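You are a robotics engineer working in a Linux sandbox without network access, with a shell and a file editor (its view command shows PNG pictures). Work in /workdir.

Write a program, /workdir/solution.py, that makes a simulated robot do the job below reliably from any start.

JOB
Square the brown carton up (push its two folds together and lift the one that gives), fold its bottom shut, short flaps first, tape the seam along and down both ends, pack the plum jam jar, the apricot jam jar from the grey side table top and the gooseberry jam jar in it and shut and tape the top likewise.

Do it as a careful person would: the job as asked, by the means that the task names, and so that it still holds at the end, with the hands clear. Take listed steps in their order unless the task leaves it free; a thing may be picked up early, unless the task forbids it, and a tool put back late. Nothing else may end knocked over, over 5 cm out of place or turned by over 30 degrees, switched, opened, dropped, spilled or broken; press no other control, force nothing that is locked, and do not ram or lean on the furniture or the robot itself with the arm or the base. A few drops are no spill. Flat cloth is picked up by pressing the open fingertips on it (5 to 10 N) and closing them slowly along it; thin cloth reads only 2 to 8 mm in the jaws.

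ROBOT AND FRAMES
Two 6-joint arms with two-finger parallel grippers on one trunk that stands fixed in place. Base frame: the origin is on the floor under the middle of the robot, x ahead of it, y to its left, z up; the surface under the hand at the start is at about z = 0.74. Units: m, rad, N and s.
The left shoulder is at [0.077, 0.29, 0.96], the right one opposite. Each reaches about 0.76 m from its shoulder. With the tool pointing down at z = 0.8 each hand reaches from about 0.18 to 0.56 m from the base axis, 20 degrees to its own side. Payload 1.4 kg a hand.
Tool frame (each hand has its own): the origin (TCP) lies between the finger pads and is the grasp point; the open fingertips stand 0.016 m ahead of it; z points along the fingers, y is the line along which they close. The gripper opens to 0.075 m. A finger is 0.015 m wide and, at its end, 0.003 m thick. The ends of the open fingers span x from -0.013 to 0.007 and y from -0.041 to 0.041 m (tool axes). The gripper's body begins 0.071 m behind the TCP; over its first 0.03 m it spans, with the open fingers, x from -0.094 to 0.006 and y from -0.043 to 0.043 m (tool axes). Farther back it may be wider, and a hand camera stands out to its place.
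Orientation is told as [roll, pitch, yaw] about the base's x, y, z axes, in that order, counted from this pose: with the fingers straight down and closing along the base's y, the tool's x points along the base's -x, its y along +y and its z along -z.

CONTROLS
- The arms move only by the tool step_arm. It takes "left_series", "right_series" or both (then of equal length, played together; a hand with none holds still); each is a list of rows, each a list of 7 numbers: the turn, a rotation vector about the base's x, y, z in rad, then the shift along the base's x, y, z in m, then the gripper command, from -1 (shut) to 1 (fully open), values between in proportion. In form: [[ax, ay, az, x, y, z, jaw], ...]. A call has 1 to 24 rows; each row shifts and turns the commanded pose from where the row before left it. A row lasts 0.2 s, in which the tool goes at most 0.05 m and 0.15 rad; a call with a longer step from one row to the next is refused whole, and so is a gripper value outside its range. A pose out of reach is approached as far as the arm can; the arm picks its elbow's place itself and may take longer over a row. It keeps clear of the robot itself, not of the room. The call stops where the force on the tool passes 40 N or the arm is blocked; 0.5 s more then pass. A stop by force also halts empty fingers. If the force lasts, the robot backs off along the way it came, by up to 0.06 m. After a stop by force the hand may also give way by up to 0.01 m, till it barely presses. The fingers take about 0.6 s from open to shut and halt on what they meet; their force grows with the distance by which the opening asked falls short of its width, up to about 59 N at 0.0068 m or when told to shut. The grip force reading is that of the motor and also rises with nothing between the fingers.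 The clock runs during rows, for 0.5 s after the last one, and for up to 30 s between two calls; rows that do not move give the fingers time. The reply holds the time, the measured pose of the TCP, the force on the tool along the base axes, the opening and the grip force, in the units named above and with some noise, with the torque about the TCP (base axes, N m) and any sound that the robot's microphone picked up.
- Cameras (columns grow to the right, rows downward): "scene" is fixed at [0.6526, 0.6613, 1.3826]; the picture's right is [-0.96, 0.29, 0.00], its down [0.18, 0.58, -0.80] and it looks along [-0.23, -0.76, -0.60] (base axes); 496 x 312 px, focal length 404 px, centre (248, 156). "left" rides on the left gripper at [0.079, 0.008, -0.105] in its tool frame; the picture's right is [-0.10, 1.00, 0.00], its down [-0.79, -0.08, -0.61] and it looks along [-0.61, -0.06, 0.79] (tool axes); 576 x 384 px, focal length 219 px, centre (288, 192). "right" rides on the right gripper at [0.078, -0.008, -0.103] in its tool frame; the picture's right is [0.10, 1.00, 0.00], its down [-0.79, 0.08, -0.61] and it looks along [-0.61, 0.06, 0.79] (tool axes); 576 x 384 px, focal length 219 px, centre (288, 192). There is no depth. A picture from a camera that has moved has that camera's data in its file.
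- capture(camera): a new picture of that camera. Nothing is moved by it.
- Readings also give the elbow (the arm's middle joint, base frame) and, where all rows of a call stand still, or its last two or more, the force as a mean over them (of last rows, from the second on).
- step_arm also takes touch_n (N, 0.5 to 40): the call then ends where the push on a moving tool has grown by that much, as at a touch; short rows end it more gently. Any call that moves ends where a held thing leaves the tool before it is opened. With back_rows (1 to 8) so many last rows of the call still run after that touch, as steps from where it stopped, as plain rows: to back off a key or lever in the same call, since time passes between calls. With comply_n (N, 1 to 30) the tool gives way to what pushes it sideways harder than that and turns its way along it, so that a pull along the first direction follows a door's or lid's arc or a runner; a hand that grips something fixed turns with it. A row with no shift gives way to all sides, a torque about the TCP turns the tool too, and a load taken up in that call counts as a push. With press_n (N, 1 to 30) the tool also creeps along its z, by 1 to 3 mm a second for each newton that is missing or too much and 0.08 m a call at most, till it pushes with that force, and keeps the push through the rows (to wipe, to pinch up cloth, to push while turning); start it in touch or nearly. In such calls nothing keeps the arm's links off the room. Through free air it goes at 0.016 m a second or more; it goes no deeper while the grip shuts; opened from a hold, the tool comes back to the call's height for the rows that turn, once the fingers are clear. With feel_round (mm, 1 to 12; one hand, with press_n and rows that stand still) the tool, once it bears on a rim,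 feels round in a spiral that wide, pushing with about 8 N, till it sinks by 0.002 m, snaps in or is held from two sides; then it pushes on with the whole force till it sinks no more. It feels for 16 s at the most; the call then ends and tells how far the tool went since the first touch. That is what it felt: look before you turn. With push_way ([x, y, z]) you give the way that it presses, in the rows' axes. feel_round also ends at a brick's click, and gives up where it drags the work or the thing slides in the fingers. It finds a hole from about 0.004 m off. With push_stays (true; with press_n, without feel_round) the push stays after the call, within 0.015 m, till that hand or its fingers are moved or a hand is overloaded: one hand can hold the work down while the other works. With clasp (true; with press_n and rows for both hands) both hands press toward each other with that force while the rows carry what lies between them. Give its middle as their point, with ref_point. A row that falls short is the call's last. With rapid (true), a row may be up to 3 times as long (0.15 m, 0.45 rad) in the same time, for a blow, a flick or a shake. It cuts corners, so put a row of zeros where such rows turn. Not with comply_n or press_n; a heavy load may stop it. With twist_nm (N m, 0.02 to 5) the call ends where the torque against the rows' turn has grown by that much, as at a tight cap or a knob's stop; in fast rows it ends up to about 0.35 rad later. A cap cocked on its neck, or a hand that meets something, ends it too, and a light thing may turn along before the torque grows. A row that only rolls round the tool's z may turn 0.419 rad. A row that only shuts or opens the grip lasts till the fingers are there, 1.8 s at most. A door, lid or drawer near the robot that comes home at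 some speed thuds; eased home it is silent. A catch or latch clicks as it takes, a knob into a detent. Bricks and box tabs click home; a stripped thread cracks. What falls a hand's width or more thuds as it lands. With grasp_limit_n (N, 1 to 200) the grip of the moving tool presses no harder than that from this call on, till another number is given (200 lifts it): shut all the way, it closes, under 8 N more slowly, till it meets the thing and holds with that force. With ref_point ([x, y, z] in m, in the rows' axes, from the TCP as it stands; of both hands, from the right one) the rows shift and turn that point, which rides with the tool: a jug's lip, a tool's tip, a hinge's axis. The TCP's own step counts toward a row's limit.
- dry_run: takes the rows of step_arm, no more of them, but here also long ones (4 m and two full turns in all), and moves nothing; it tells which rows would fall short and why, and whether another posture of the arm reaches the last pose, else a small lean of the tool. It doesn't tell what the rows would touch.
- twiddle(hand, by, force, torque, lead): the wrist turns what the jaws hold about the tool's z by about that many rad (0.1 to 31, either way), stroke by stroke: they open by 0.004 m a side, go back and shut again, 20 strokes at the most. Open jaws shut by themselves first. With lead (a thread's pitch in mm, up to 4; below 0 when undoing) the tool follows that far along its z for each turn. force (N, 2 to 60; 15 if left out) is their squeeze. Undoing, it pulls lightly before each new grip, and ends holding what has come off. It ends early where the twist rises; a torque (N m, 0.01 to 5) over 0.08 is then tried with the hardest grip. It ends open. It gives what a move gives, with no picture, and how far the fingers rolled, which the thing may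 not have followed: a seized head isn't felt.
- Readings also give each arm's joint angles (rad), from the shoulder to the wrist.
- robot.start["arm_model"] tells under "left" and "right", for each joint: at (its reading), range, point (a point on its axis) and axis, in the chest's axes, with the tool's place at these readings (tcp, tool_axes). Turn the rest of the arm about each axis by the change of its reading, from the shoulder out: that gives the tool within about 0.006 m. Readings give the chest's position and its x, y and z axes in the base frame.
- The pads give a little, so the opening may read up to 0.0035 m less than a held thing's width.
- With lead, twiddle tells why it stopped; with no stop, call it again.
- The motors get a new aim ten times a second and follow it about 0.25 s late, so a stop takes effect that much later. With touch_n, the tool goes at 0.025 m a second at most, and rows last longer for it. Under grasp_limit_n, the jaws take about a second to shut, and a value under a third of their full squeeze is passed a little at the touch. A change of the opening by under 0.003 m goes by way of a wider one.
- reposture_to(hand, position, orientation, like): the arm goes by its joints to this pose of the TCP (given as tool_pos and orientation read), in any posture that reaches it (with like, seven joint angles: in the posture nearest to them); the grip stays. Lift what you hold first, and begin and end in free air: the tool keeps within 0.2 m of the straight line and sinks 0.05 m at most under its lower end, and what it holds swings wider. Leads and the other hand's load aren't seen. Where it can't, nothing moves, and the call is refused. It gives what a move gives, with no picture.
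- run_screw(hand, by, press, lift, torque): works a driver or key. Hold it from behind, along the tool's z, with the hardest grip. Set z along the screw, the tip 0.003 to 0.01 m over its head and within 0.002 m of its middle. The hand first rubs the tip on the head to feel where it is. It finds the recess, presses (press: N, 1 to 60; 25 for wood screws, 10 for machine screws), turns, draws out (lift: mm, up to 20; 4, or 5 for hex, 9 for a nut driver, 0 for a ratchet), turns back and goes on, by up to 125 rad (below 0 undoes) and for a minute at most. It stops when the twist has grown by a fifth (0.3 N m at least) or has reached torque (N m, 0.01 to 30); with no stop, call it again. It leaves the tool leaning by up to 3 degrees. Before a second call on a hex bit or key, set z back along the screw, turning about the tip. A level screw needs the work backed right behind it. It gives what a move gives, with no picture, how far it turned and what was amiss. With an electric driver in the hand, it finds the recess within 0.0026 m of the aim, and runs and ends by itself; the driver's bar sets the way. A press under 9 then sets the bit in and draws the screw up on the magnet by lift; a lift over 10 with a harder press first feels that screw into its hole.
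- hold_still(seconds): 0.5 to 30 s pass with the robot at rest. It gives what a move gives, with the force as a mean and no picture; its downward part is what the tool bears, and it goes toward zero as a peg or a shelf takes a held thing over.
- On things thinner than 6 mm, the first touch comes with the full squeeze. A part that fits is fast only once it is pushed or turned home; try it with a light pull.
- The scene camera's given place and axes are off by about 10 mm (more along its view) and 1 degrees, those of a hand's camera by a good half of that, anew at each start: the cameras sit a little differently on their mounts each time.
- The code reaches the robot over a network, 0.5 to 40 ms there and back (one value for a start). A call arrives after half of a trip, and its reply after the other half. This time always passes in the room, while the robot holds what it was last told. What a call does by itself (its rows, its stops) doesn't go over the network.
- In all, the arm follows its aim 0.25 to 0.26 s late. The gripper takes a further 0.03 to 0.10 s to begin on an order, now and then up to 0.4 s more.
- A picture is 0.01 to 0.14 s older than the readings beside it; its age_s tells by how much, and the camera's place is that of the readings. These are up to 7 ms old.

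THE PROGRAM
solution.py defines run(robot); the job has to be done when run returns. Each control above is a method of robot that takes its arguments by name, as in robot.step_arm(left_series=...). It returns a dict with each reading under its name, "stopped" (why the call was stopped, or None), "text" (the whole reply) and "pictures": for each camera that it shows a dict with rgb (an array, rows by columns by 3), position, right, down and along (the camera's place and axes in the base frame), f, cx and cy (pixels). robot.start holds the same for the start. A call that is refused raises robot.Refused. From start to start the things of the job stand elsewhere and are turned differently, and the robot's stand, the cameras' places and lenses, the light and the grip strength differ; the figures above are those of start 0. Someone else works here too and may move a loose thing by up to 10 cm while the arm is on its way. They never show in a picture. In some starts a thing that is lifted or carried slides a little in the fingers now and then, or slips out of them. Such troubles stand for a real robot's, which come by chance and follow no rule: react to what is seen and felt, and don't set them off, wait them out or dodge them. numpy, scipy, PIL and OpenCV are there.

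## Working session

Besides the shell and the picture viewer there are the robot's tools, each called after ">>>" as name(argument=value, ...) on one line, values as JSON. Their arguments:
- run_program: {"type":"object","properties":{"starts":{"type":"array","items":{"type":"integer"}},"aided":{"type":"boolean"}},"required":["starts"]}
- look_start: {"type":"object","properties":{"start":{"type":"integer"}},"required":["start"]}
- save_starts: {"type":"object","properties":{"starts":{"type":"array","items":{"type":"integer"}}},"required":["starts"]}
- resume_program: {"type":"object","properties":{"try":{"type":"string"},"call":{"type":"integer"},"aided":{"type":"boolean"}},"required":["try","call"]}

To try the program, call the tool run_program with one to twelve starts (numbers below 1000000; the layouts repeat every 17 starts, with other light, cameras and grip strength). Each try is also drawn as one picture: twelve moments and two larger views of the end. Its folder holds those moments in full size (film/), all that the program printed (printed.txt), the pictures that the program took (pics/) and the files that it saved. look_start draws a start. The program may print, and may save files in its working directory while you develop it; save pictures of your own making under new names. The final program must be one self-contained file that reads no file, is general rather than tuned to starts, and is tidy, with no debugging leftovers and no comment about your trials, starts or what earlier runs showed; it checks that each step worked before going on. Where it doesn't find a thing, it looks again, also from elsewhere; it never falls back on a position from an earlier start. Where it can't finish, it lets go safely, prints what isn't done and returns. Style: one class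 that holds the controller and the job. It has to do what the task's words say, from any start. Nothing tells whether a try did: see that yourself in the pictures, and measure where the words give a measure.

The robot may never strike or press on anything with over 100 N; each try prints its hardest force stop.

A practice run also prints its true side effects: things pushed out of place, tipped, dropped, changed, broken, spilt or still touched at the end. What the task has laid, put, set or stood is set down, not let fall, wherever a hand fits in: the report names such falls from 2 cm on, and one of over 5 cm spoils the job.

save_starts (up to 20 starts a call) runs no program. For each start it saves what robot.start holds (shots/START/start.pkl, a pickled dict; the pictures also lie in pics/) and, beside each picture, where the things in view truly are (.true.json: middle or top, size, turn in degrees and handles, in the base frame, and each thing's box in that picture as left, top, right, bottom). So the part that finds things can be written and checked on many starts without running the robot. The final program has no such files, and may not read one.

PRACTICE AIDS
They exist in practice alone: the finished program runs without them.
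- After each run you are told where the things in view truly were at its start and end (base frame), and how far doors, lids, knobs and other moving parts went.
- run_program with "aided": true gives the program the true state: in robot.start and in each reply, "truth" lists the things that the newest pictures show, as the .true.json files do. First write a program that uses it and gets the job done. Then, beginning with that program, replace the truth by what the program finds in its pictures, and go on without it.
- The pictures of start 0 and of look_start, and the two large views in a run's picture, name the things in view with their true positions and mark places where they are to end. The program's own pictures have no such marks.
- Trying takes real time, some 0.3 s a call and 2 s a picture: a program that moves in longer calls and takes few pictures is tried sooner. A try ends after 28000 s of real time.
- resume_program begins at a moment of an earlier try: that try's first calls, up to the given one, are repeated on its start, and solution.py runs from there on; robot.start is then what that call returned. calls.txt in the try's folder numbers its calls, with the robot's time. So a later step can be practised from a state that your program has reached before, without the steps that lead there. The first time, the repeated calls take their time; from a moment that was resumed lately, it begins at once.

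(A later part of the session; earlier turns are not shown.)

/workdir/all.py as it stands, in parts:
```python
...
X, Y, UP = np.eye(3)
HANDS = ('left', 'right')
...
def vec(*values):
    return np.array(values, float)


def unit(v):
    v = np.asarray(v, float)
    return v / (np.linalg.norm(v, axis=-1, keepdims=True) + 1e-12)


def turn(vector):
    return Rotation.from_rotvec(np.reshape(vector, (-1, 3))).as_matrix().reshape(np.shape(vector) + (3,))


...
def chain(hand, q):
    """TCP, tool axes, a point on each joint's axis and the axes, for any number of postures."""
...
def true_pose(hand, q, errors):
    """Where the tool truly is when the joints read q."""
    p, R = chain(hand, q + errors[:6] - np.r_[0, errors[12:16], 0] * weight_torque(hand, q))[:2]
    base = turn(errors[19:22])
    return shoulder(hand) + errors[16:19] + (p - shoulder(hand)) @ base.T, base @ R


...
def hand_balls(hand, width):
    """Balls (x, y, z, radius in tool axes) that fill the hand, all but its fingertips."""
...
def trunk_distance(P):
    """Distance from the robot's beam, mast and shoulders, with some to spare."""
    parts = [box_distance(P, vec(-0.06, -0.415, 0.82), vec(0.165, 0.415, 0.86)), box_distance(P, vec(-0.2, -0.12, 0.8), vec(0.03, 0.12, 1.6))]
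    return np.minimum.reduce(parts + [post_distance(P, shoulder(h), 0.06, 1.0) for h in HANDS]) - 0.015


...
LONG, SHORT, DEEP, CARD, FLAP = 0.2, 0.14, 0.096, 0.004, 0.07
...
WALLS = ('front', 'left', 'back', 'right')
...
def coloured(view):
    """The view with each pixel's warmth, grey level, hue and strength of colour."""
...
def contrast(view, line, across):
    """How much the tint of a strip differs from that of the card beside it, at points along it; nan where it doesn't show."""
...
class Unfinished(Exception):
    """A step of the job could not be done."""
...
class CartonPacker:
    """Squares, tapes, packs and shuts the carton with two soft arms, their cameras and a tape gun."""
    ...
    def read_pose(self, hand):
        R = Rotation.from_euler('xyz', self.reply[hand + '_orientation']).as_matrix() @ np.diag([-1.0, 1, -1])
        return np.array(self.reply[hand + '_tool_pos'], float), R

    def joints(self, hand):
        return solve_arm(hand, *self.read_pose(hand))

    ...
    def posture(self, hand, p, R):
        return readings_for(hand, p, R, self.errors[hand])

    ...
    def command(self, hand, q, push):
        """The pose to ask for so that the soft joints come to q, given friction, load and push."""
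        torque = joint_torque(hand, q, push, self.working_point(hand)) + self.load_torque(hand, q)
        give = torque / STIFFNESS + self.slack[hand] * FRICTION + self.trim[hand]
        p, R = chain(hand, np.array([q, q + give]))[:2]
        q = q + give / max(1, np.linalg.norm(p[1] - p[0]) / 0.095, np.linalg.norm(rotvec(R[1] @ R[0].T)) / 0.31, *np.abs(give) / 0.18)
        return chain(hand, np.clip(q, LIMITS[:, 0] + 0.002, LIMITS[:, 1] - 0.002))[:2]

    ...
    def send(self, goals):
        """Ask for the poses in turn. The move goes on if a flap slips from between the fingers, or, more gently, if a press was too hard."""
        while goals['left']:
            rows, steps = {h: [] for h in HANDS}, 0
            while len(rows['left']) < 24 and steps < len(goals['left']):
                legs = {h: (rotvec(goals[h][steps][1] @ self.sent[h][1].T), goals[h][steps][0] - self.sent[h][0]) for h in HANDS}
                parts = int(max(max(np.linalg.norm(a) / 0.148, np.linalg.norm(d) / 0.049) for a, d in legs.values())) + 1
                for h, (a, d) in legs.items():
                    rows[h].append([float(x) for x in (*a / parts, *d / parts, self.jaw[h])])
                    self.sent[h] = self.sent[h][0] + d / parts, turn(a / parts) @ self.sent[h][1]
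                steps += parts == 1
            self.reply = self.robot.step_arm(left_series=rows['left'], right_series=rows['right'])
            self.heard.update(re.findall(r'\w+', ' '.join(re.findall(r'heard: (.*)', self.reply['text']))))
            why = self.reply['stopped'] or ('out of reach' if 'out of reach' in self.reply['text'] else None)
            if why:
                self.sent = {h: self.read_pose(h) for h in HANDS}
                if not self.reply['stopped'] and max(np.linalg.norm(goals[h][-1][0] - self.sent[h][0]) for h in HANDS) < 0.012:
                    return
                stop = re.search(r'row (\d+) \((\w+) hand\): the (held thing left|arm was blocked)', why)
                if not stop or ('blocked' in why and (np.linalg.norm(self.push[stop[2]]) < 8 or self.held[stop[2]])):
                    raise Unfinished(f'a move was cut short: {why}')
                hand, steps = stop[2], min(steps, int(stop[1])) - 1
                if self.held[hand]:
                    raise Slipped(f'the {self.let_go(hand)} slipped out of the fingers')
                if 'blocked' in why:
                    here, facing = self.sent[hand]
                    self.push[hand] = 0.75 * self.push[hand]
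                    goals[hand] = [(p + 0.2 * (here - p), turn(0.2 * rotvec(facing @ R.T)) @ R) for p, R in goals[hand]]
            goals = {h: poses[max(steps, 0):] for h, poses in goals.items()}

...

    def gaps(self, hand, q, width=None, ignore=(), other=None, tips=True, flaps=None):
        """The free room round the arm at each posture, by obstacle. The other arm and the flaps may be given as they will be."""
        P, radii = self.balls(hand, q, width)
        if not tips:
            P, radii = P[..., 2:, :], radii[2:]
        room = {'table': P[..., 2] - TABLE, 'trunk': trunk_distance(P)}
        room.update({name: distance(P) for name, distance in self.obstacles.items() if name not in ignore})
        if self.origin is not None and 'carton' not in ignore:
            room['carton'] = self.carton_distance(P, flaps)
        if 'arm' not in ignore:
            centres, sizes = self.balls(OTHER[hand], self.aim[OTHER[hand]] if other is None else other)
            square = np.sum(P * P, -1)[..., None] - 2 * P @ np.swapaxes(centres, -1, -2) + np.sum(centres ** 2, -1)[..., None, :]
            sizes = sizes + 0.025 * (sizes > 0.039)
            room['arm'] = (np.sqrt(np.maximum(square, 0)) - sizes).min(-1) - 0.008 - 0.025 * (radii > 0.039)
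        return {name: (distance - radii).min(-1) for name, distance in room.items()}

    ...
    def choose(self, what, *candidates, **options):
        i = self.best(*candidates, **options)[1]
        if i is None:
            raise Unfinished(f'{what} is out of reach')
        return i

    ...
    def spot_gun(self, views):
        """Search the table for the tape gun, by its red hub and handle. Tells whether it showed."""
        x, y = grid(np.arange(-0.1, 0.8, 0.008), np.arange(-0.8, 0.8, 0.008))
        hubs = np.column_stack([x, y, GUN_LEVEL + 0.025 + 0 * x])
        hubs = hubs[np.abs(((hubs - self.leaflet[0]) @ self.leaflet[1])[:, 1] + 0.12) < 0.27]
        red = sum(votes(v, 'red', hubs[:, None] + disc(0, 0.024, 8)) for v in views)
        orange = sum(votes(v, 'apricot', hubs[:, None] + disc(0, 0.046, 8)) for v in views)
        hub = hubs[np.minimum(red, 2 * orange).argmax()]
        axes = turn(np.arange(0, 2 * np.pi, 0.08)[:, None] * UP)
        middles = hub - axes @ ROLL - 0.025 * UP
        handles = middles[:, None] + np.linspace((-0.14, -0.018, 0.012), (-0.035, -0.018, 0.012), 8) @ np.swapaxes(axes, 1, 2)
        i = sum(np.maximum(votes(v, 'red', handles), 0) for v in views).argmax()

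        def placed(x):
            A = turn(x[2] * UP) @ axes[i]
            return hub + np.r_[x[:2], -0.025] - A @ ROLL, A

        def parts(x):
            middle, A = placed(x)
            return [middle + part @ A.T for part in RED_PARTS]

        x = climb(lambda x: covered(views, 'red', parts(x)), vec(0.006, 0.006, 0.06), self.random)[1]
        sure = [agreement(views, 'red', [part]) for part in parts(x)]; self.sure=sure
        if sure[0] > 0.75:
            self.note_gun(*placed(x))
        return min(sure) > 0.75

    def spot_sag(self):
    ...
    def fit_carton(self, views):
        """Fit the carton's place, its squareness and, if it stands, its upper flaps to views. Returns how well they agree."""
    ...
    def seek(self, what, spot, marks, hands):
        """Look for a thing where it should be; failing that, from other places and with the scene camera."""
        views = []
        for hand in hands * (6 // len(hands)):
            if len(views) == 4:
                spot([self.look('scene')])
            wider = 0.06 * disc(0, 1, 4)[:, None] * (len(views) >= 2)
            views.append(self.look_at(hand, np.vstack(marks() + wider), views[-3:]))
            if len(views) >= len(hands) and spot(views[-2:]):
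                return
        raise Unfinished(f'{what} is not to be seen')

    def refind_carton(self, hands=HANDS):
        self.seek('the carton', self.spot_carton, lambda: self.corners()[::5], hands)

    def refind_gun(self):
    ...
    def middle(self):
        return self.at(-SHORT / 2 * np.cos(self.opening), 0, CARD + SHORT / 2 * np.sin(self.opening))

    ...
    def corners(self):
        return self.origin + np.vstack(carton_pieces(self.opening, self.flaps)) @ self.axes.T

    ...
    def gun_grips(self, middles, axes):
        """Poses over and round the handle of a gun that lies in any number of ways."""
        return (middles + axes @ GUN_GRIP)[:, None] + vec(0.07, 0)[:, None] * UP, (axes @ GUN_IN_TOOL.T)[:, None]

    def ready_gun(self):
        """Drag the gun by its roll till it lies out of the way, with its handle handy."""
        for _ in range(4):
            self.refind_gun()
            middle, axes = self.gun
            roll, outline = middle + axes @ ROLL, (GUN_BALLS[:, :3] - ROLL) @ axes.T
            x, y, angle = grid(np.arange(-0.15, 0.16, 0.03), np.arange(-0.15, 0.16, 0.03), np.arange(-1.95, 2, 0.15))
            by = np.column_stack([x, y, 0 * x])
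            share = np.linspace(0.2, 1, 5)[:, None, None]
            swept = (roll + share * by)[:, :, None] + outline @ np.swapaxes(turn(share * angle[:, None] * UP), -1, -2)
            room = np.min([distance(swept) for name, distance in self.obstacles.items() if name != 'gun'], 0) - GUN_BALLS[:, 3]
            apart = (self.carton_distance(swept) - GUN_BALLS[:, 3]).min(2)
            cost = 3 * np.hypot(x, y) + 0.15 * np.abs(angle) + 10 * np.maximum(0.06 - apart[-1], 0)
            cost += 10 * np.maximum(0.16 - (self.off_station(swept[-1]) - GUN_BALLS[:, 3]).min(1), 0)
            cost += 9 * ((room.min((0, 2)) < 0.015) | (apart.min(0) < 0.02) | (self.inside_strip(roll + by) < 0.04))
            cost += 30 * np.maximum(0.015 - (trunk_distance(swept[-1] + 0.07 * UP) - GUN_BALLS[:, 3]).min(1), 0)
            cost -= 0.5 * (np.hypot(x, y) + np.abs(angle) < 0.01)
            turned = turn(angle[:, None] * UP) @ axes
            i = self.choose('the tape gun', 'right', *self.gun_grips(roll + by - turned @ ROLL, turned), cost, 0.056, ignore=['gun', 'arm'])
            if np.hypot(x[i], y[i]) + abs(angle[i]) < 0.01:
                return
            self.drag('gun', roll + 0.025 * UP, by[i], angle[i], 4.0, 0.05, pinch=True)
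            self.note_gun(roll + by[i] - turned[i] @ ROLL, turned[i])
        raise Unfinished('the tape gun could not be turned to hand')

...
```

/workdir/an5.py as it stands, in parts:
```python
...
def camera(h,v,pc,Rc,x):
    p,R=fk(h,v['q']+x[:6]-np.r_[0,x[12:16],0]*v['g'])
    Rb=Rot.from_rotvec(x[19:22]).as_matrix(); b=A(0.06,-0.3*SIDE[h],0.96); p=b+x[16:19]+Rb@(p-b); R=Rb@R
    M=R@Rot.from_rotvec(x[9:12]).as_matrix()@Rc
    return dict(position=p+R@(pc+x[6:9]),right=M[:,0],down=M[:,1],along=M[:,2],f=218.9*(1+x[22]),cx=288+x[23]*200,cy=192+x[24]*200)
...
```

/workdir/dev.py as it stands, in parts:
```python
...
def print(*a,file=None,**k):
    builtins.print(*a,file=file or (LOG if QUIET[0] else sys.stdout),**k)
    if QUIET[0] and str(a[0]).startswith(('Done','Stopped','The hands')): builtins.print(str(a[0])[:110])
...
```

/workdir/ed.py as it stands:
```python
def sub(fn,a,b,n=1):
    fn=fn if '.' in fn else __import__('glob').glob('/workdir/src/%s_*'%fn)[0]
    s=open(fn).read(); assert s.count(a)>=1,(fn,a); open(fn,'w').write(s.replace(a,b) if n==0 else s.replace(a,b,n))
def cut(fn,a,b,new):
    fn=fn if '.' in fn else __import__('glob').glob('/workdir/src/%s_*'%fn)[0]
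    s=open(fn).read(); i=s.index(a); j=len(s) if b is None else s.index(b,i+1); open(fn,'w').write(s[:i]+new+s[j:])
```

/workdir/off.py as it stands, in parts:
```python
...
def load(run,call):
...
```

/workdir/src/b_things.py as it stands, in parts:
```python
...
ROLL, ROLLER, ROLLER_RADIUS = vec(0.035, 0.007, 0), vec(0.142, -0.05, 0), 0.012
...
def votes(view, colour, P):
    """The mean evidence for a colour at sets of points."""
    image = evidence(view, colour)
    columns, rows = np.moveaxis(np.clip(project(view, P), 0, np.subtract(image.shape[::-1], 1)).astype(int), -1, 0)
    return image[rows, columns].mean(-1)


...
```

```bash
cd /workdir; cat src/e_flaps.py; cat t8.py | cut -c1-220
```

```text
    # ------------------------------------------------------------ flaps

    def seam(self):
        """Middle of the upper face, and the direction along it from the right hand's end to the left hand's."""
        along = self.axes[:, 0]
        return self.middle() + (DEEP + CARD) / 2 * UP, along * np.sign(along @ (shoulder('left') - self.middle()))

    def upper_flaps(self):
        """The short flaps and the long flaps that are uppermost, each by the hand that folds it."""
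        end, way = 'top' if self.axes[2, 1] > 0 else 'bottom', self.seam()[1]
        short = sorted(('left', 'right'), key=lambda wall: self.panel(wall)[1][:, 2] @ way)
        long = sorted(('front', 'back'), key=lambda wall: self.panel(wall)[1][:, 2] @ np.cross(way, UP))
        return [{hand: (wall, end) for hand, wall in zip(HANDS, walls)} for walls in (short, long)]

    def flap_axes(self, name, angle):
        return self.axes @ carton_panels(self.opening, {name: angle})[name][1]

    def plan_stroke(self, hand, name, angles, aside, leans, cost, flaps, other=None, radius=0.057, widths=PADS_APART):
        """Poses at which the outer pad holds a flap at each angle. The candidates (rows) lean ahead and sideways."""
        along, _, inward = self.panel(name[0])[1].T
        origin, axes = carton_panels(self.opening, {name: angles})[name][:2]
        _, out, inner = np.moveaxis(self.axes @ axes, -1, 0)
        ahead, sideways, flip = (np.broadcast_to(a, (len(cost), len(angles)))[..., None] for a in leans)
        R = frame(np.tan(ahead) * inward + np.tan(sideways) * along - UP, y=flip * (inward * np.cos(ahead) + UP * np.sin(ahead)))
        lead = CARD / 2 + 0.008 * np.abs(np.sum(R[..., 0] * inner, -1)) + 0.003 * np.maximum(-np.sum(flip * R[..., 1] * inner, -1), 0)
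        p = self.at(*origin) + radius * out + aside - lead[..., None] * inner - spin(R, TIP - flip * Y * np.reshape(widths, (-1, 1)) / 2)
        i = self.choose(f'the {" ".join(name)} flap', hand, p, R, cost, PADS_APART, 0.006, tips=False, other=other,
                        flaps=flaps, ignore=['arm'] if other is None else [])
        print('stroke',hand,name,f(np.r_[ahead[i,-1],sideways[i,-1],flip[i,-1]],1))
        return list(zip(p[i], R[i]))

    def straddle(self, plans):
        """Bring the fingers down wide on both sides of upright flaps, and narrow them for the stroke."""
        for hand, ((p, R), *_) in plans.items():
            self.travel(hand, p + 0.035 * UP, R, jaw=jaw_for(0.056))
        self.confirm_carton(hand)
        self.go(**{h: plan[:1] for h, plan in plans.items()}, step=0.007)
        if max((self.pose(h)[0] - self.aimed(h)[0]) @ UP for h in plans) > 0.008:
            raise Unfinished('a finger came down on the edge of a flap')
        self.settle(*plans)
        self.stay(3, jaws={h: jaw_for(PADS_APART) for h in plans})

    def flap_pushes(self, names, angles, force):
        """The pushes that hold flaps at some angles. Those of two hands cancel, so that the carton stays put."""
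        pushes = {h: force * np.interp(angles[h], np.radians([-5, 0, 6, 20]), [0, 0.2, 0.6, 1]) * self.flap_axes(names[h], angles[h])[:, 2]
                  for h in names}
        if len(names) == 2:
            h = max(names, key=angles.get)
            out, limit = self.flap_axes(names[h], angles[h])[:, 1], 0.45 * np.linalg.norm(pushes[h])
            pushes[h] = pushes[h] + out * np.clip(-sum(pushes.values())[:2] @ out[:2] / (out[:2] @ out[:2] + 0.1), -limit, limit)
            levers = {h: self.aimed(h)[0] + self.aimed(h)[1] @ TIP - self.middle() for h in names}
            twist = sum(np.cross(levers[h], pushes[h])[2] for h in names)
            apart = sum(abs(levers[h] @ self.panel(names[h][0])[1][:, 2]) for h in names)
            for h in names:
                limit = 0.3 * np.linalg.norm(pushes[h])
                pushes[h] = pushes[h] + np.cross(UP, self.panel(names[h][0])[1][:, 2]) * np.clip(twist / apart, -limit, limit)
        return pushes

    def strokes(self, names, angles, plans, force, steps, braced=False):
        """Push flaps through planned steps. The hands wait for each other, and add to their pushes what they lag.
        Where the left hand braces the carton, it pushes back against the right one."""
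        def reached(hand, k):
            return angles[hand][k] - self.lag(hand) @ self.flap_axes(names[hand], angles[hand][k])[:, 2] / 0.057

        extra, bearing_down = {h: np.zeros(3) for h in names}, self.push['left'] * UP
        for k in steps:
            planned = self.flap_pushes(names, {h: angles[h][k] for h in names}, force)
            for _ in range(6):
                poses, pushes = {h: plans[h][k:k + 1] for h in names}, {h: planned[h] + extra[h] for h in names}
                if braced:
                    poses['left'], pushes['left'] = [self.aimed('left')], bearing_down - pushes['right'] * (0.85, 0.85, 0)
                self.go(**poses, step=0.004, pushes=pushes)
                print('   ',k,*['%s %d>%d'%(h[0],np.degrees(angles[h][k]),np.degrees(reached(h,k)))+f(self.lag(h)@self.flap_axes(names[h],angles[h][k])*1000)+f(extra[h]@self.flap_axes(names[h],angles[h][k]),1) for h in names],f(self.lag('left')@self.axes*1000) if braced else '',file=LOG); self.probe(names)
                for h in names:
                    extra[h] += 0.7 * self.missing_push(h)
                    extra[h] /= max(1, np.linalg.norm(extra[h]) / (0.9 * force + 2))
                late = any(reached(h, k) < min(angles[h][k] - 0.08, 1.36) for h in names)
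                if not late and all(np.linalg.norm(self.lag(h)) < 0.008 or angles[h][k] > 1.3 for h in names):
                    break
            if late:
                self.stay(2, pushes={h: np.zeros(3) for h in HANDS})
                self.back_out(angles, {h: plans[h] for h in names}, k)
                raise Unfinished('a flap does not give')
            self.flaps.update({names[h]: SPRINGBACK * angles[h][k] for h in names})

    def back_out(self, angles, plans, k):
        """Go back from a step of the stroke as far as the flaps spring back, and lift the fingers off them."""
        sprung = max(min(np.searchsorted(angles[h], SPRINGBACK * angles[h][k]) for h in plans) - 1, 0)
        self.go(**{h: plan[sprung:k + 1][::-1] + [(plan[sprung][0] + 0.015 * UP, plan[sprung][1])] for h, plan in plans.items()},
                step=0.008, pushes={h: np.zeros(3) for h in plans})

    def fold_short(self):
        """Fold both short flaps at once. They spring half way back."""
        names = self.upper_flaps()[0]
        angles = np.radians([-5, 0, 6, 13, 20, 28, 37, 47, 58, 70, 80, 90, 99])
        flaps, plans, other = {name: np.maximum(angles, 0) for name in names.values()}, {}, None
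        for hand in ('right', 'left'):
            ahead, sideways, flip = grid(np.arange(0.2, 1.05, 0.1) if hand == 'left' else [0.0], np.arange(-0.9, 0.91, 0.1), (-1, 1))
            aside = np.clip(0.05 * (self.opening - np.pi / 2), -0.01, 0.01) * self.panel(names[hand][0])[1][:, 0]
            plans[hand] = self.plan_stroke(hand, names[hand], angles, aside, (ahead[:, None], sideways[:, None], flip[:, None]),
                                           np.abs(ahead - 0.6) + 0.5 * np.abs(sideways), flaps, other)
            other = np.array([self.posture(hand, *pose) for pose in plans[hand]])
        self.straddle(plans)
        self.strokes(names, {h: angles for h in HANDS}, plans, 4.5, range(1, len(angles)))
        self.back_out({h: angles for h in HANDS}, plans, len(angles) - 2)

    def overfold(self, name):
        """Pinch a half folded short flap against its wall, so far that it springs back to shut."""
        along, _, inward = self.panel(name[0])[1].T
        angles = np.radians([40, 55, 70, 85, 100, 115, 130, 140, 155])
        radii = vec(0.065, 0.06, 0.06, 0.06, 0.06, 0.058, 0.055, 0.052, 0.05)
        reach, heights = radii * np.sin(angles), radii * np.cos(angles) + 0.003
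        widths = np.minimum(0.075, reach + CARD + vec(1, 1, 1, 1, 1, 0.01, 0.004, 0, 0))
        sideways, flip, ease = grid(np.arange(-0.3, 0.31, 0.1), (-1, 1), np.arange(0, 0.5, 0.1))
        R = frame(np.tan(sideways)[:, None] * along - UP, y=flip[:, None] * inward)[:, None]
        tips = (self.panel(name)[0] + (reach + CARD / 2)[:, None] * inward + heights[:, None] * UP
                + 0.035 * np.sign(R[..., 0] @ along)[..., None] * along)
        outward = unit(np.cross(tips - shoulder('right'), UP)) * (ease[:, None] * np.maximum(heights, 0) / heights[0])[..., None]
        R = turn(outward) @ R
        p = tips - spin(R, TIP + (flip[:, None] * widths / 2)[..., None] * Y)
        i = self.choose(f'the {" ".join(name)} flap', 'right', p, R, np.abs(sideways) + 0.7 * ease, 0.075, ignore=['carton'])
        path = list(zip(p[i], R[i])); print('pinch',sideways[i],flip[i],ease[i])
        self.travel('right', path[0][0] + 0.005 * UP, path[0][1], jaw=1.0)
        self.go(right=path[:1], step=0.008)
        self.settle('right')
        self.go(right=path[1:5], step=0.005, pushes={'right': -3 * UP})
        for pose, width, force in zip(path[5:], widths[5:], (3, 3, 1.5, 1.5)):
            self.go(right=[pose], step=0.005, jaws={'right': jaw_for(width)}, pushes={'right': -force * UP}, rest=1)
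        self.robot.hold_still(seconds=20)
        self.go(right=path[4:5], step=0.008, jaws={'right': 1.0}, pushes={'right': np.zeros(3)})
        self.go(right=[path[2], (path[0][0] + 0.005 * UP, path[0][1])], step=0.012)
        self.flaps[name] = np.pi / 2

    def fold_long(self, short=None):
        """Fold both long flaps, the near one ahead, and keep them down under the two fingertips of the left hand.
        A short flap that would spring up is first pressed down, till the near flap covers it."""
        names, way = self.upper_flaps()[1], self.seam()[1]
        near = np.radians([-5, 0, 6, 12, 18, 25, 33, 42, 50, 58, 66, 77, 88])
        far = np.radians([-5, 0, 6, 12, 18, 25, 33, 40, 42, 42, 43, 48, 55, 62, 69, 76, 83, 90])
        wait = len(near) if short else 0
        angles = {'right': np.r_[near, [np.pi / 2] * (wait + len(far) - len(near))], 'left': far}
        flaps, plans = {short: np.radians(106)} if short else {}, {}
        sense = np.sign(self.panel(names['left'][0])[1][:, 0] @ way)
        sideways, flip = grid(np.arange(0.4, 1.15, 0.1), (-1, 1))
        flaps.update({names['right']: np.maximum(angles['right'][wait:], 0), names['left']: np.maximum(far, 0)})
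        plans['left'] = self.plan_stroke('left', names['left'], far, 0.065 * way,
                                         (0.0, -sense * sideways[:, None], flip[:, None]), np.abs(sideways - 0.9), flaps)
        other = np.array([self.aim['left']] * wait + [self.posture('left', *pose) for pose in plans['left']])
        flaps.update({names['right']: np.maximum(angles['right'], 0), names['left']: np.r_[np.zeros(wait), np.maximum(far, 0)]})
        ahead, sideways, flip = grid(np.arange(0.2, 1.05, 0.1), np.arange(-0.3, 0.71, 0.1), (-1, 1))
        share = np.interp(angles['right'], np.radians([0, 60]), [0.3, 1])
        plans['right'] = self.plan_stroke('right', names['right'], angles['right'], (0.02 if short else 0.037) * way,
                                          (ahead[:, None] * share, -sense * sideways[:, None], flip[:, None]),
                                          np.abs(ahead - 0.5) + np.abs(sideways - (0.4 if short else 0.2)), flaps, other, 0.054,
                                          np.where(angles['right'] < np.pi / 2, PADS_APART, 0))
        if short:
            flaps.update({names['right']: np.maximum(near, 0) * (near < 0.9), names['left']: 0.0})
            pressing = self.plan_pressing(short, flaps, np.array([self.posture('right', *pose) for pose in plans['right'][:wait]]))
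        across = np.cross(way, UP)
        if short:
            self.travel('left', *pressing[0], jaw=jaw_for(BRACE))
            self.confirm_carton('left')
            self.go(left=pressing[1:2], step=0.007)
            self.go(left=pressing[2:], step=0.005, pushes={'left': -5 * UP})
            self.stay(4, pushes={'left': -14 * UP - across}); self.show('left')
            self.flaps[short] = np.pi / 2
        moving = {h: names[h] for h in (('right',) if short else HANDS)}
        self.straddle({h: plans[h] for h in moving})
        self.strokes(moving, angles, plans, 7.0, range(1, len(near)), bool(short))
        self.go(right=plans['right'][-1:], step=0.003, jaws={'right': -1.0}, pushes={'right': -9 * UP + 2 * across})
        self.flaps[names['right']] = np.pi / 2
        if short:
            self.stay(2, pushes={'left': np.zeros(3)})
            self.go(left=pressing[1::-1], step=0.008)
            self.straddle({'left': plans['left']})
            self.stay(3, pushes={'right': -17 * UP + 3.5 * across})
        self.strokes({'left': names['left']}, angles, plans, 7.0, range(len(near) - wait + bool(short), len(far) - 1))
        self.go(left=plans['left'][-1:], step=0.003, pushes={'left': -13 * UP}, rest=1); self.show(*HANDS); self.spy('left')
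        if self.lag('left') @ UP > 0.014:
            raise Unfinished('the left hand did not come to rest on the shut flaps')
        self.flaps[names['left']] = np.pi / 2
        p, R = plans['right'][-1]
        self.go(right=[(p - 0.06 * R[:, 2], R)], step=0.01, pushes={'right': np.zeros(3)})
        p, R = plans['left'][-1]
        turns = turn(np.arange(0, 0.6, 0.05)[:, None] * unit(np.cross(R[:, 2], -UP))) @ R
        places = p + R @ TIP - turns @ TIP
        i = self.choose('the seam', 'left', places[:, None], turns[:, None], 3 * np.abs(turns[:, 2, 2] + 0.89), PADS_APART, ignore=['carton', 'arm']); print('steep',np.arccos(-turns[i,2,2]))
        self.go(left=[(places[i], turns[i])], swing=0.05); self.show('left')

    def plan_pressing(self, name, flaps, other):
        """Poses at which the left fingers, astride the far flap, take a half folded short flap down onto the jars,
        and then brace the carton: the inner finger on that flap, the outer one on the far wall."""
        way, angles = self.seam()[1], np.radians([25, 25, 50, 70, 90, 106])
        across = np.cross(way, UP)
        off = SHORT / 2 + CARD - BRACE / 2 + vec(1, 1, 1, 0.7, 0.3, 0) * (BRACE - CARD) / 2
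        tips = self.panel(name)[0] + 0.05 * self.flap_axes(name, angles)[..., 1] + off[:, None] * across + 0.005 * UP
        tips[0] += 0.035 * UP
        tilt, flip = grid(np.arange(0.1, 0.9, 0.1), (-1, 1))
        R = frame(-np.tan(tilt)[:, None] * way - UP, y=flip[:, None] * across)[:, None]
        p = tips[np.minimum(np.arange(len(other)), len(tips) - 1)] - R @ TIP
        i = self.choose(f'the {" ".join(name)} flap', 'left', p, R, 2 * np.abs(tilt - 0.35), BRACE, 0.012, tips=False, other=other, flaps=flaps)
        print('press',tilt[i],flip[i])
        return [(tip - R[i, 0] @ TIP, R[i, 0]) for tip in tips]
import os; os.environ['OMP_NUM_THREADS']=os.environ['OPENBLAS_NUM_THREADS']='1'
from off import *
import io,contextlib,traceback
from multiprocessing import Pool
def w(n):
    s=layout(n); b=io.StringIO(); t=time.time(); s.ck=lambda k:print('CK',k)
    with contextlib.redirect_stdout(b):
        try: s.park('left'); s.park('right'); s.first=1; s.note_strip(); s.plan_station(); s.work(); r=[l for l in b.getvalue().split('\n') if l.startswith(('Done','Stop'))][0][:90]
        except Exception as e: r='FAIL '+repr(e)+' '+' '.join(x.name for x in traceback.extract_tb(sys.exc_info()[2])[1:])
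    open('/tmp/mock%d.txt'%n,'w').write(b.getvalue()); L=b.getvalue().split('\n')
    return '== %d %s cpu %.0f robot %.0f\n'%(n,r,time.time()-t,s.reply['t'])+('\n'.join('   '+l[:220] for l in L if l.startswith(('move','  no','   no','   best','!'))) if V else '')[:700]
V='-v' in sys.argv
if __name__=='__main__':
  with Pool(2) as P:
    for r in P.imap(w,[int(a) for a in sys.argv[1:] if a!='-v'] or range(17)): print(r.rstrip(),flush=True)
```

```bash
cd /workdir; cut -c1-240 off.py; sed -n '/^def coloured/,/^def votes/p' src/b_things.py; sed -n '/^def carton_panels/,/^def carton_pieces/p' src/b_things.py
```

```text
from dev import *
import dev
class Mock:
    """Ideal kinematic robot."""
    class Refused(Exception): pass
    def __init__(s,start):
        s.start=start; s.r={k:v for k,v in start.items() if k not in ('truth',)}; s.r.update(text='',stopped=None); s.log=[]
        s.P={h:(np.array(start[h+'_tool_pos'],float),Rotation.from_euler('xyz',start[h+'_orientation']).as_matrix()@np.diag([-1.,1,-1])) for h in HANDS}
    def step_arm(s,**k):
        s.r=dict(s.r)
        for h in HANDS:
            rows=k.get(h+'_series',[])
            for row in rows:
                p,R=s.P[h]; s.P[h]=(p+row[3:6],turn(np.array(row[:3]))@R); s.r[h+'_width']=(row[6]+1)*0.0375
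            if rows: n=len(rows)
            s.r[h+'_tool_pos']=s.P[h][0]; s.r[h+'_orientation']=Rotation.from_matrix(s.P[h][1]@np.diag([-1.,1,-1])).as_euler('xyz')
        s.r['t']+=0.2*n+0.5; s.r['text']='heard: rip'
        return s.r
    def hold_still(s,seconds): s.r['t']+=seconds; return s.r
def load(run,call):
    fn=glob.glob('/workdir/runs/%s*/ck_%d_*.pkl'%(run,call))[0]
    d,n,T,rp=pickle.load(open(fn,'rb'))
    s=Dev.__new__(Dev); s.jars={}; s.taped=set(); s.heard=set(); s.lens={h:dict(name=h,f=219.,centre=vec(288,192)) for h in HANDS}; s.__dict__.update(d); st={'t':float(fn.split('_')[-1][:-4]),'text':''}
    for h in HANDS:
        p,R=s.sent[h]; st[h+'_tool_pos']=p; st[h+'_orientation']=Rotation.from_matrix(R@np.diag([-1.,1,-1])).as_euler('xyz'); st[h+'_width']=(s.jaw[h]+1)*0.0375
    s.robot=Spy(Mock(st)); s.robot.T=T; s.robot.n=n; s.reply=st; s.obstacles={}; s.rebuild()
    stub(s)
    return s
def stub(s):
    s.command=lambda h,q,push:chain(h,q)[:2]; s.spot_gun=s.spot_carton=s.spot_jar=lambda *a:True; s.confirm=lambda *a:None; s.spot_sag=lambda:0.0
    W={'take_jar':0.05,'take_gun':0.022,'carry_carton':0.003,'carton':0.003,'gun':0.022}
    s.width=lambda h:W.get(s.held[h]['name'],0.05) if s.held[h] else W.get(sys._getframe(1).f_code.co_name,0.0) if s.jaw[h]==-1 else s.reply[h+'_width']
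    s.look=lambda h:{'name':h,'place':s.pose(h)[0]+s.pose(h)[1]@s.mount[h][0] if h in HANDS else np.zeros(3)}; globals()['votes']=dev.votes=lambda *a:np.zeros(1); dev.contrast=lambda v,l,a:np.ones(len(l))
    s.spy=lambda *a:None; s.truth_carton=lambda:None; s.state=lambda:None; s.show=lambda *a,**k:None; s.ck=lambda n:None; s.settle=lambda *a,**k:None; s.gunstate=lambda:None; s.peek=lambda *a:None; Taper.rep=lambda *a:None
def truth(n):
    T={}
    for c in ('left','right','scene'):
        for t in json.load(open(f'/workdir/shots/{n}/pics/000_{c}.true.json'))['things']: T[t['name'].replace('brown carton ','')]=t
    if n==2: T['carton leaflet']={'centre':[0.683,0.099,0.873],'yaw':-85}
    return T
EDGE=[.394,.385,.316,.382,.36,.368,.324,.39,.385,.39,.39,.342,.345,.41,.384,.40,.315]
def layout(n):
    st=pickle.load(open(f'/workdir/shots/{n}/start.pkl','rb')); st.pop('truth',None)
    s=Dev(Mock(st)); s.robot.T=truth(n); s.robot.seen=list(s.robot.T); s.truth_obstacles(); s.robot.seen=[]; A=turn(UP*np.radians(-89 if n==2 else -135)); s.note_edge(s.leaflet[0]-EDGE[n]*s.leaflet[1][:,1]+A[:,0]*{0:-.48,3:-.465,4:-.44,5:-.
def teleport(s):
    def travel(hand,p,R,jaw=None,ignore=()):
        q=s.posture(hand,p,R)
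        if joint_margin(q)<0: raise Unfinished('travel goal out of reach '+sys._getframe(1).f_code.co_name)
        s.play({hand:[q]},None if jaw is None else {hand:jaw})
    s.travel=travel
    def send(goals):
        r=dict(s.reply)
        for h in HANDS:
            s.sent[h]=p,R=goals[h][-1]; r[h+'_tool_pos']=p; r[h+'_orientation']=Rotation.from_matrix(R@np.diag([-1.,1,-1])).as_euler('xyz'); r[h+'_width']=(s.jaw[h]+1)*0.0375
        s.reply=r
    s.send=send; s.command=lambda h,q,push:chain(h,q)[:2]; s.robot.hold_still=lambda **k:None
def stand(s,spot,yaw,end='bottom'):
    y=UP*(1 if end=='top' else -1); x=heading(yaw); s.axes=np.column_stack([x,y,-np.cross(x,y)]); s.opening=np.radians(88); s.origin=np.zeros(3); s.origin=vec(*spot[:2],TABLE+DEEP/2+(0.002 if end=='top' else FLAP))-s.middle()
    s.flaps={(w,'bottom'):np.pi/2 for w in WALLS} if end=='top' else {}
def coloured(view):
    """The view with each pixel's warmth, grey level, hue and strength of colour."""
    rgb = cv2.GaussianBlur(view['rgb'].astype(np.float32), (0, 0), 0.5)
    tint = -np.diff(np.log(rgb + 4), axis=2)
    pale = (rgb.min(2) > 80) & (rgb.max(2) < 250) & (np.abs(tint) < (0.15, 0.3)).all(2)
    tint -= np.median(tint[pale], 0) if pale.any() else 0
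    return {**view, 'warm': rgb[..., 0] - rgb[..., 2], 'grey': rgb.mean(2), 'strength': np.hypot(tint[..., 0], tint[..., 1]),
            'hue': np.degrees(bearing(tint)), 'evidence': {}}


def evidence(view, colour):
    """For each pixel: 1 where it has the colour, -1 where it is pale, 0 where something else may hide the colour."""
    if colour not in view['evidence']:
        low, high, least = COLOURS[colour]
        strong = np.clip((view['strength'] - least) / 0.08 + 0.5, 0, 1) * (view['hue'] > low) * (view['hue'] < high) * (view['grey'] > 28)
        pale = np.clip((0.22 - view['strength']) / 0.08 + 0.5, 0, 1) * np.clip((view['grey'] - 80) / 40, 0, 1)
        jam = sum(np.maximum(evidence(view, name), 0) for name in JARS) * (np.abs(view['hue'] - 78) > 11) if colour == 'lid' else 0
        pixels = np.dstack(np.meshgrid(*(np.arange(n) + 0.5 for n in strong.shape[::-1])))
        view['evidence'][colour] = ((strong - pale - jam) * in_sight(view, pixels, 1)).astype(np.float32)
    return view['evidence'][colour]


def votes(view, colour, P):
def carton_panels(opening, flaps=None):
    """Panels by name as (origin, axes, low, high), in the frame of the front wall's outer face:
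    x along the wall, y toward the top flaps, z into the carton. Flaps are named by wall and end."""
    rise = SHORT * vec(-np.cos(opening), 0, np.sin(opening))
    corners = [vec(-LONG / 2, 0, CARD), vec(LONG / 2, 0, CARD)]
    corners += [corners[1] + rise, corners[0] + rise]
    panels = {}
    for i, wall in enumerate(WALLS):
        a, b = corners[i], corners[(i + 1) % 4]
        along, half = unit(b - a), np.linalg.norm(b - a) / 2
        inward = vec(-along[2], 0, along[0])
        panels[wall] = ((a + b) / 2, np.column_stack([along, Y, inward]),
                        vec(-half, -DEEP / 2, -CARD), vec(half, DEEP / 2, 0))
        crease, inset = (DEEP / 2 - CARD, 0.004) if i % 2 else (DEEP / 2, 0.003)
        for end, s in (('bottom', -1), ('top', 1)):
            angle = np.asarray((flaps or {}).get((wall, end), 0.0))[..., None]
            out = s * Y * np.cos(angle) + inward * np.sin(angle)
            face = inward * np.cos(angle) - s * Y * np.sin(angle)
            panels[wall, end] = ((a + b) / 2 + s * crease * Y - inward * CARD / 2, np.stack([along + 0 * out, out, face], -1),
                                 vec(inset - half, 0, -CARD / 2), vec(half - inset, FLAP, CARD / 2))
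    return panels


def carton_pieces(opening, flaps):
```

```bash
cd /workdir; cat > t52.py <<'EOF'
import os; os.environ['OMP_NUM_THREADS']='1'
from off import *
import io,contextlib,re
def marks(s,views):
    out,along=-s.axes[:,1],s.axes[:,0]; across=np.cross(out,along); face=s.middle()+(DEEP+CARD)/2*out
    strips=[(out,face+np.linspace(-0.08,0.08,6)[:,None]*along)]+[(e,face+(LONG/2+CARD)*e-np.linspace(0.012,0.036,3)[:,None]*out) for e in (along,-along)]
    return [(n,contrast(v,line,across)) for v in views for n,(normal,line) in enumerate(strips) if unit(v['place']-line.mean(0))@normal>0.25]
def flip(s):
    c=s.middle()+FLAP/2*s.axes[:,1]; M=turn(np.pi*s.axes[:,0]); s.origin,s.axes=c+M@(s.origin-c),M@s.axes
for run in sorted(glob.glob('runs/081_start*')):
    L=open(run+'/log.txt').read()
    a=int(re.search(r'CK laid call (\d+)',L)[1]); m=re.search(r'CK flipped call (\d+)',L)
    if not m: continue
    b=int(m[1])
    V=[pickle.load(open(fn,'rb')) for fn in sorted(glob.glob(run+'/view_*.pkl')) if a<int(fn[-8:-4])<=b]
    V=[v for v in V if 'look_at' in v['stack']]
    for pair in zip(V[::2],V[1::2]):
        s=CartonPacker.__new__(CartonPacker); s.__dict__.update(pair[0]['state']); s.taped={'bottom'}; s.random=np.random.default_rng(0); s.flaps.update({(w,'bottom'):np.pi/2 for w in WALLS})
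        views=[coloured(v['view']) for v in pair]
        sure=s.fit_carton(views)
        o='%s %.2f up%2d'%(run[-2:],sure,round(s.axes[2,1]))
        for k in range(2):
            mk=marks(s,views); o+=' | %3d '%sum(np.nansum(np.sign(c-0.08)) for n,c in mk)+' '.join('%d:%s'%(n,','.join('%.0f'%(100*x) for x in c if x==x)) for n,c in mk); flip(s)
        print(o)
EOF
python t52.py
```

```text
21 0.96 up-1 |  14 0:20,21,24,28,31 1:59,60,58 0:51,50,48,44,20,8 |  -2 1:3,4
21 0.97 up 1 |   3 2:28,19,22 |  -5 0:2,1,3,9,15 2:0,0 0:5,2
21 0.97 up 1 |   3 2:42,37,43 |  -7 0:1,4 2:6,6,5 0:4,4
22 0.96 up-1 |  14 0:29,34,37,38,42 1:56,55,53 0:67,63,58,53,43,28 |   0 1:
22 0.92 up 1 |   1 2:46 |  -9 0:6,8,3,1,8 2:3,2,2 0:13,2,2,3,4
22 0.97 up 1 |   3 2:55,60,63 |  -2 0:9,17 2:2,4,3 0:0,5,17
23 0.96 up-1 |  17 0:40,41,38,32,27 2:64,62,59 0:38,48,60,62,68,64 1:25,21,20 |  -3 2:5,2,3
23 0.96 up 1 |   0  |   3 0:8,18,10,3,16 0:8,2
23 0.96 up 1 |   0  |  -1 0:2,13,12,2 1:10,13,12 0:2,8,6,2
24 0.97 up-1 |  18 0:18,19,21,24,23,23 1:71,71,62 0:52,51,43,38,29,12 2:15,18,18 |  -3 1:6,4,3
24 0.96 up 1 |   2 2:41,40 |  -7 0:16,2,2,3,4,2 2:3,2,3 0:3,15
24 0.96 up 1 |   3 2:52,56,59 |  -8 0:3,3,2,4,4 2:4,3,3 0:3,12,10,1
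25 0.97 up-1 |  12 0:32,36,40,38,39,39 1:60,57,58 0:47,38,29 |  -3 1:5,3,4
25 0.97 up 1 |   3 2:36,33,37 |  -4 0:2,3 2:8,5,5 0:8
25 0.96 up 1 |   3 2:37,39,42 |  -2 0:4,10,12 2:3,3,3 0:
26 0.96 up-1 |  15 0:53,49,46,44,41,38 2:75,73,72 0:12,46,57,58,61,60 |  -2 2:1,2
26 0.96 up 1 |   2 1:31,32 |  -7 0:1,6,10,7,4,4 1:4,5,5 0:21,4
26 0.96 up 1 |   0  |  -2 0:0 0:3
27 0.96 up-1 |  13 0:40,32,33,40,37,34 2:51,48,46 0:22,30,41,49 |  -2 2:4,4
27 0.95 up 1 |   3 1:63,57,66 |   0 0:5,15,15,14,10 1:1,2,2 0:5,11
27 0.94 up 1 |   3 1:31,26,27 |  -8 0:6,7,13 1:4 0:7,7,2 1:1,0,2
28 0.96 up-1 |   9 0:50,50,48,45,42,41 2:61,59,58 0: |  -2 2:1,2
28 0.96 up 1 |   2 1:39,44 |  -6 0:3,7,6,9,4,0 1:3,3,3 0:13,11,7,21,5
28 0.96 up 1 |   0  |   4 0:12,9,2 0:10,13,18,11,7
30 0.96 up-1 |  13 0:56,48,48,49,48,42 2:52,44,44 0:22,32,45,49 |  -2 2:5,4
30 0.96 up 1 |   2 1:54,55 |  -3 0:10 1:5,3,4 0:5,3,16
30 0.96 up 1 |   0  |  -3 0:7,1 0:10,9 1:3,4,5
32 0.97 up-1 |   9 0:27,26,24,26,33,32 1:52,49,51 0: 2: |  -3 1: 2:2,1,1
32 0.96 up 1 |   2 2:44,47 | -13 0:6,7,8,4,7,3 2:5,2,3 0:3,8,2,5,1,3
32 0.96 up 1 |   3 2:38,34,38 |  -6 0:6,1,5,5 2:3,6,4 0:18
34 0.97 up-1 |  14 0:20,20,20,20,23,27 1:58,54,53 0:61,54,42,38,33 |   0 1:
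34 0.96 up 1 |   3 2:39,34,38 |  -8 0:3,5 2:4,6,6 0:3,5,2
34 0.97 up 1 |   6 2:35,34,40 2:29,15,10 |  -9 0:0,1,7,11,4,3 2:2,3,4 0:6,8,14 2:2,3,2
35 0.97 up-1 |  15 0:21,21,22,29,31,31 1:54,52,54 0:44,41,40,39,24,10 |  -3 1:3,3,3
35 0.96 up 1 |   3 2:38,36,38 |  -4 0:3 2:4,5,4 0:3,20
35 0.97 up 1 |   6 2:41,41,45 2:42,31,34 |  -8 0:2,5 2:5,2,4 0: 2:4,2,2
```

```bash
cd /workdir; sed -n '/^def covered/,/^def project/p' src/b_things.py; grep -n "RED_PARTS\|GUN_GRIP\|^ROLL\|GUN_BALLS =" src/b_things.py | cut -c1-220; cp -r src bak/src_085
python - <<'EOF'
from ed import *
sub('c',"""            rows, steps = {h: [] for h in HANDS}, 0
""","""            rows, asked, steps = {h: [] for h in HANDS}, [], 0
""")
sub('c',"""                steps += parts == 1
""","""                asked.append(dict(self.sent))
                steps += parts == 1
""")
sub('c',"""            why = self.reply['stopped'] or ('out of reach' if 'out of reach' in self.reply['text'] else None)
            if why:
                self.sent = {h: self.read_pose(h) for h in HANDS}
                if not self.reply['stopped'] and max(np.linalg.norm(goals[h][-1][0] - self.sent[h][0]) for h in HANDS) < 0.012:
                    return
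""","""            why, short = self.reply['stopped'], dict(re.findall(r'(\\w+) hand out of reach\\D*(\\d+)', self.reply['text']))
            if short and not why:
                self.sent = asked[min(map(int, short.values())) - 1]
                self.sent.update({h: self.command(h, self.joints(h), self.push[h]) for h in short})
                if max(np.linalg.norm(goals[h][-1][0] - self.sent[h][0]) for h in HANDS) < 0.012:
                    return
                raise Unfinished(f'the {" and ".join(short)} hand fell short of its aim')
            if why:
                self.sent = {h: self.read_pose(h) for h in HANDS}
""")
sub('ca',"""        i = sum(np.maximum(votes(v, 'red', handles), 0) for v in views).argmax()
""","""        reds = np.array([votes(v, 'red', handles) for v in views])
        i = np.maximum(reds, 0.2 * reds).sum(0).argmax()
""")
sub('ca',"""        return min(sure) > 0.75
""","""        under_beam = len(views) > 1 and trunk_distance(parts(x)[1].mean(0) + 0.07 * UP) < 0
        return sure[0] > 0.75 and (sure[1] > 0.75 or under_beam)
""")
sub('ca',"""        \"\"\"Search the table for the tape gun, by its red hub and handle. Tells whether it showed.\"\"\"""",
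"""        \"\"\"Search the table for the tape gun, by its red hub and handle, which the robot's beam may hide. Tells whether it showed.\"\"\"""")
sub('ca',"""    def refind_carton(self, hands=HANDS):
        self.seek('the carton', self.spot_carton, lambda: self.corners()[::5], hands)
""","""    def tape_shown(self, views):
        \"\"\"How plainly the bottom's tape shows where it should; below zero if bare card shows there.\"\"\"
        along, out = self.axes[:, 0], -self.axes[:, 1]
        face = self.middle() + (DEEP + CARD) / 2 * out
        strips = [(out, face + np.linspace(-0.08, 0.08, 6)[:, None] * along)]
        strips += [(end, face + (LONG / 2 + CARD) * end - vec(0.012, 0.024, 0.036)[:, None] * out) for end in (along, -along)]
        return sum(np.nansum(np.clip(contrast(view, line, np.cross(out, along)) - 0.18, -0.1, 0.1))
                   for view, (normal, line) in product(views, strips) if unit(view['place'] - line.mean(0)) @ normal > 0.25)

    def tell_ends(self, views):
        \"\"\"With one end shut, the carton has the same outline either way round. Take the way that the tape bears out.\"\"\"
        origin, axes, shown = self.origin, self.axes, self.tape_shown(views)
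        centre, M = self.middle() + FLAP / 2 * axes[:, 1], turn(np.pi * axes[:, 0])
        self.origin, self.axes = centre + M @ (origin - centre), M @ axes; print('     ends %.2f %.2f'%(shown,self.tape_shown(views)))
        if self.tape_shown(views) < shown + 0.15:
            self.origin, self.axes = origin, axes
        else:
            self.fit_carton(views)

    def refind_carton(self, hands=HANDS):
        views = self.seek('the carton', self.spot_carton, lambda: self.corners()[::5], hands)
        if self.taped and not self.packed:
            self.tell_ends(views)
""")
sub('ca',"""        \"\"\"Look for a thing where it should be; failing that, from other places and with the scene camera.\"\"\"""",
"""        \"\"\"Look for a thing where it should be; failing that, from other places and with the scene camera. Returns the last views.\"\"\"""")
sub('ca',"""and spot(views[-2:]):
                return
""","""and spot(views[-2:]):
                return views[-2:]
""")
sub('f',"""            turned = turn(angle[:, None] * UP) @ axes
            i = self.choose('the tape gun', 'right', *self.gun_grips(roll + by - turned @ ROLL, turned), cost, 0.056, ignore=['gun', 'arm'])
""","""            turned = turn(angle[:, None] * UP) @ axes
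            p, R = self.gun_grips(roll + by - turned @ ROLL, turned)
            cost += 60 * np.maximum(0.028 - self.trunk_room('right', self.posture('right', p[:, 1], R[:, 0]), 0.056), 0)
            i = self.choose('the tape gun', 'right', p, R, cost, 0.056, ignore=['gun', 'arm'])
""")
sub('c',"""    def gaps(self, hand, q,""","""    def trunk_room(self, hand, q, width):
        \"\"\"The room between the hand and the trunk, truly or as the robot reckons it from its readings, whichever is less.\"\"\"
        shape = hand_balls(hand, width)
        return np.minimum(*((trunk_distance(p[..., None, :] + shape[:, :3] @ np.swapaxes(R, -1, -2)) - shape[:, 3]).min(-1)
                            for p, R in (chain(hand, q)[:2], true_pose(hand, q, self.errors[hand]))))

    def gaps(self, hand, q,""")
EOF
grep -n "self.sent\b" src/*.py | cut -c1-170
```

```text
def covered(views, colour, pieces):
    """The evidence for a colour within the outline of some pieces."""
    masks = [outline(view, pieces) for view in views]
    return sum(cv2.mean(evidence(view, colour), mask)[0] * cv2.countNonZero(mask) for view, mask in zip(views, masks))


def agreement(views, colour, pieces):
    """The share of the telling pixels within the outline of some pieces that have the colour; 0 if there are few."""
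    values = np.concatenate([evidence(view, colour)[outline(view, pieces) > 0] for view in views])
    return values[values > 0].sum() / (np.abs(values).sum() + 0.02 * len(values) + 3)


def project(view, P):
58:ROLL, ROLLER, ROLLER_RADIUS = vec(0.035, 0.007, 0), vec(0.142, -0.05, 0), 0.012
59:GUN_BALLS = np.array([(*(ROLL + 0.028 * heading(a)), 0.031) for a in np.arange(6) * np.pi / 3]
62:GUN_GRIP, GUN_PIVOT = vec(-0.042, -0.018, -0.006), vec(-0.08, -0.018, -0.006)
65:RED_PARTS = (disc(ROLL + 0.025 * UP, 0.037), np.transpose(grid((-0.152, -0.028), (-0.029, -0.007), (-0.016, 0.016))))
70:    return ((P - GUN_PIVOT) @ turn(sag * Y).T + GUN_PIVOT - GUN_GRIP) @ GUN_IN_TOOL.T
src/c_motion.py:19:        self.sent = {h: self.read_pose(h) for h in HANDS}
src/c_motion.py:76:        give = solve_arm(hand, *self.sent[hand]) - q - self.slack[hand] * FRICTION - self.load_torque(hand, q) / STIFFNESS
src/c_motion.py:114:                legs = {h: (rotvec(goals[h][steps][1] @ self.sent[h][1].T), goals[h][steps][0] - self.sent[h][0]) for h in HANDS}
src/c_motion.py:118:                    self.sent[h] = self.sent[h][0] + d / parts, turn(a / parts) @ self.sent[h][1]
src/c_motion.py:119:                asked.append(dict(self.sent))
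src/c_motion.py:125:                self.sent = asked[min(map(int, short.values())) - 1]
src/c_motion.py:126:                self.sent.update({h: self.command(h, self.joints(h), self.push[h]) for h in short})
src/c_motion.py:127:                if max(np.linalg.norm(goals[h][-1][0] - self.sent[h][0]) for h in HANDS) < 0.012:
src/c_motion.py:131:                self.sent = {h: self.read_pose(h) for h in HANDS}
src/c_motion.py:139:                    here, facing = self.sent[hand]
```

>>> save_starts(starts=[44,49])

```text
shots/44: start.pkl, pics/000_scene.true.json, pics/000_right.true.json, pics/000_left.true.json
shots/49: start.pkl, pics/000_scene.true.json, pics/000_right.true.json, pics/000_left.true.json
```

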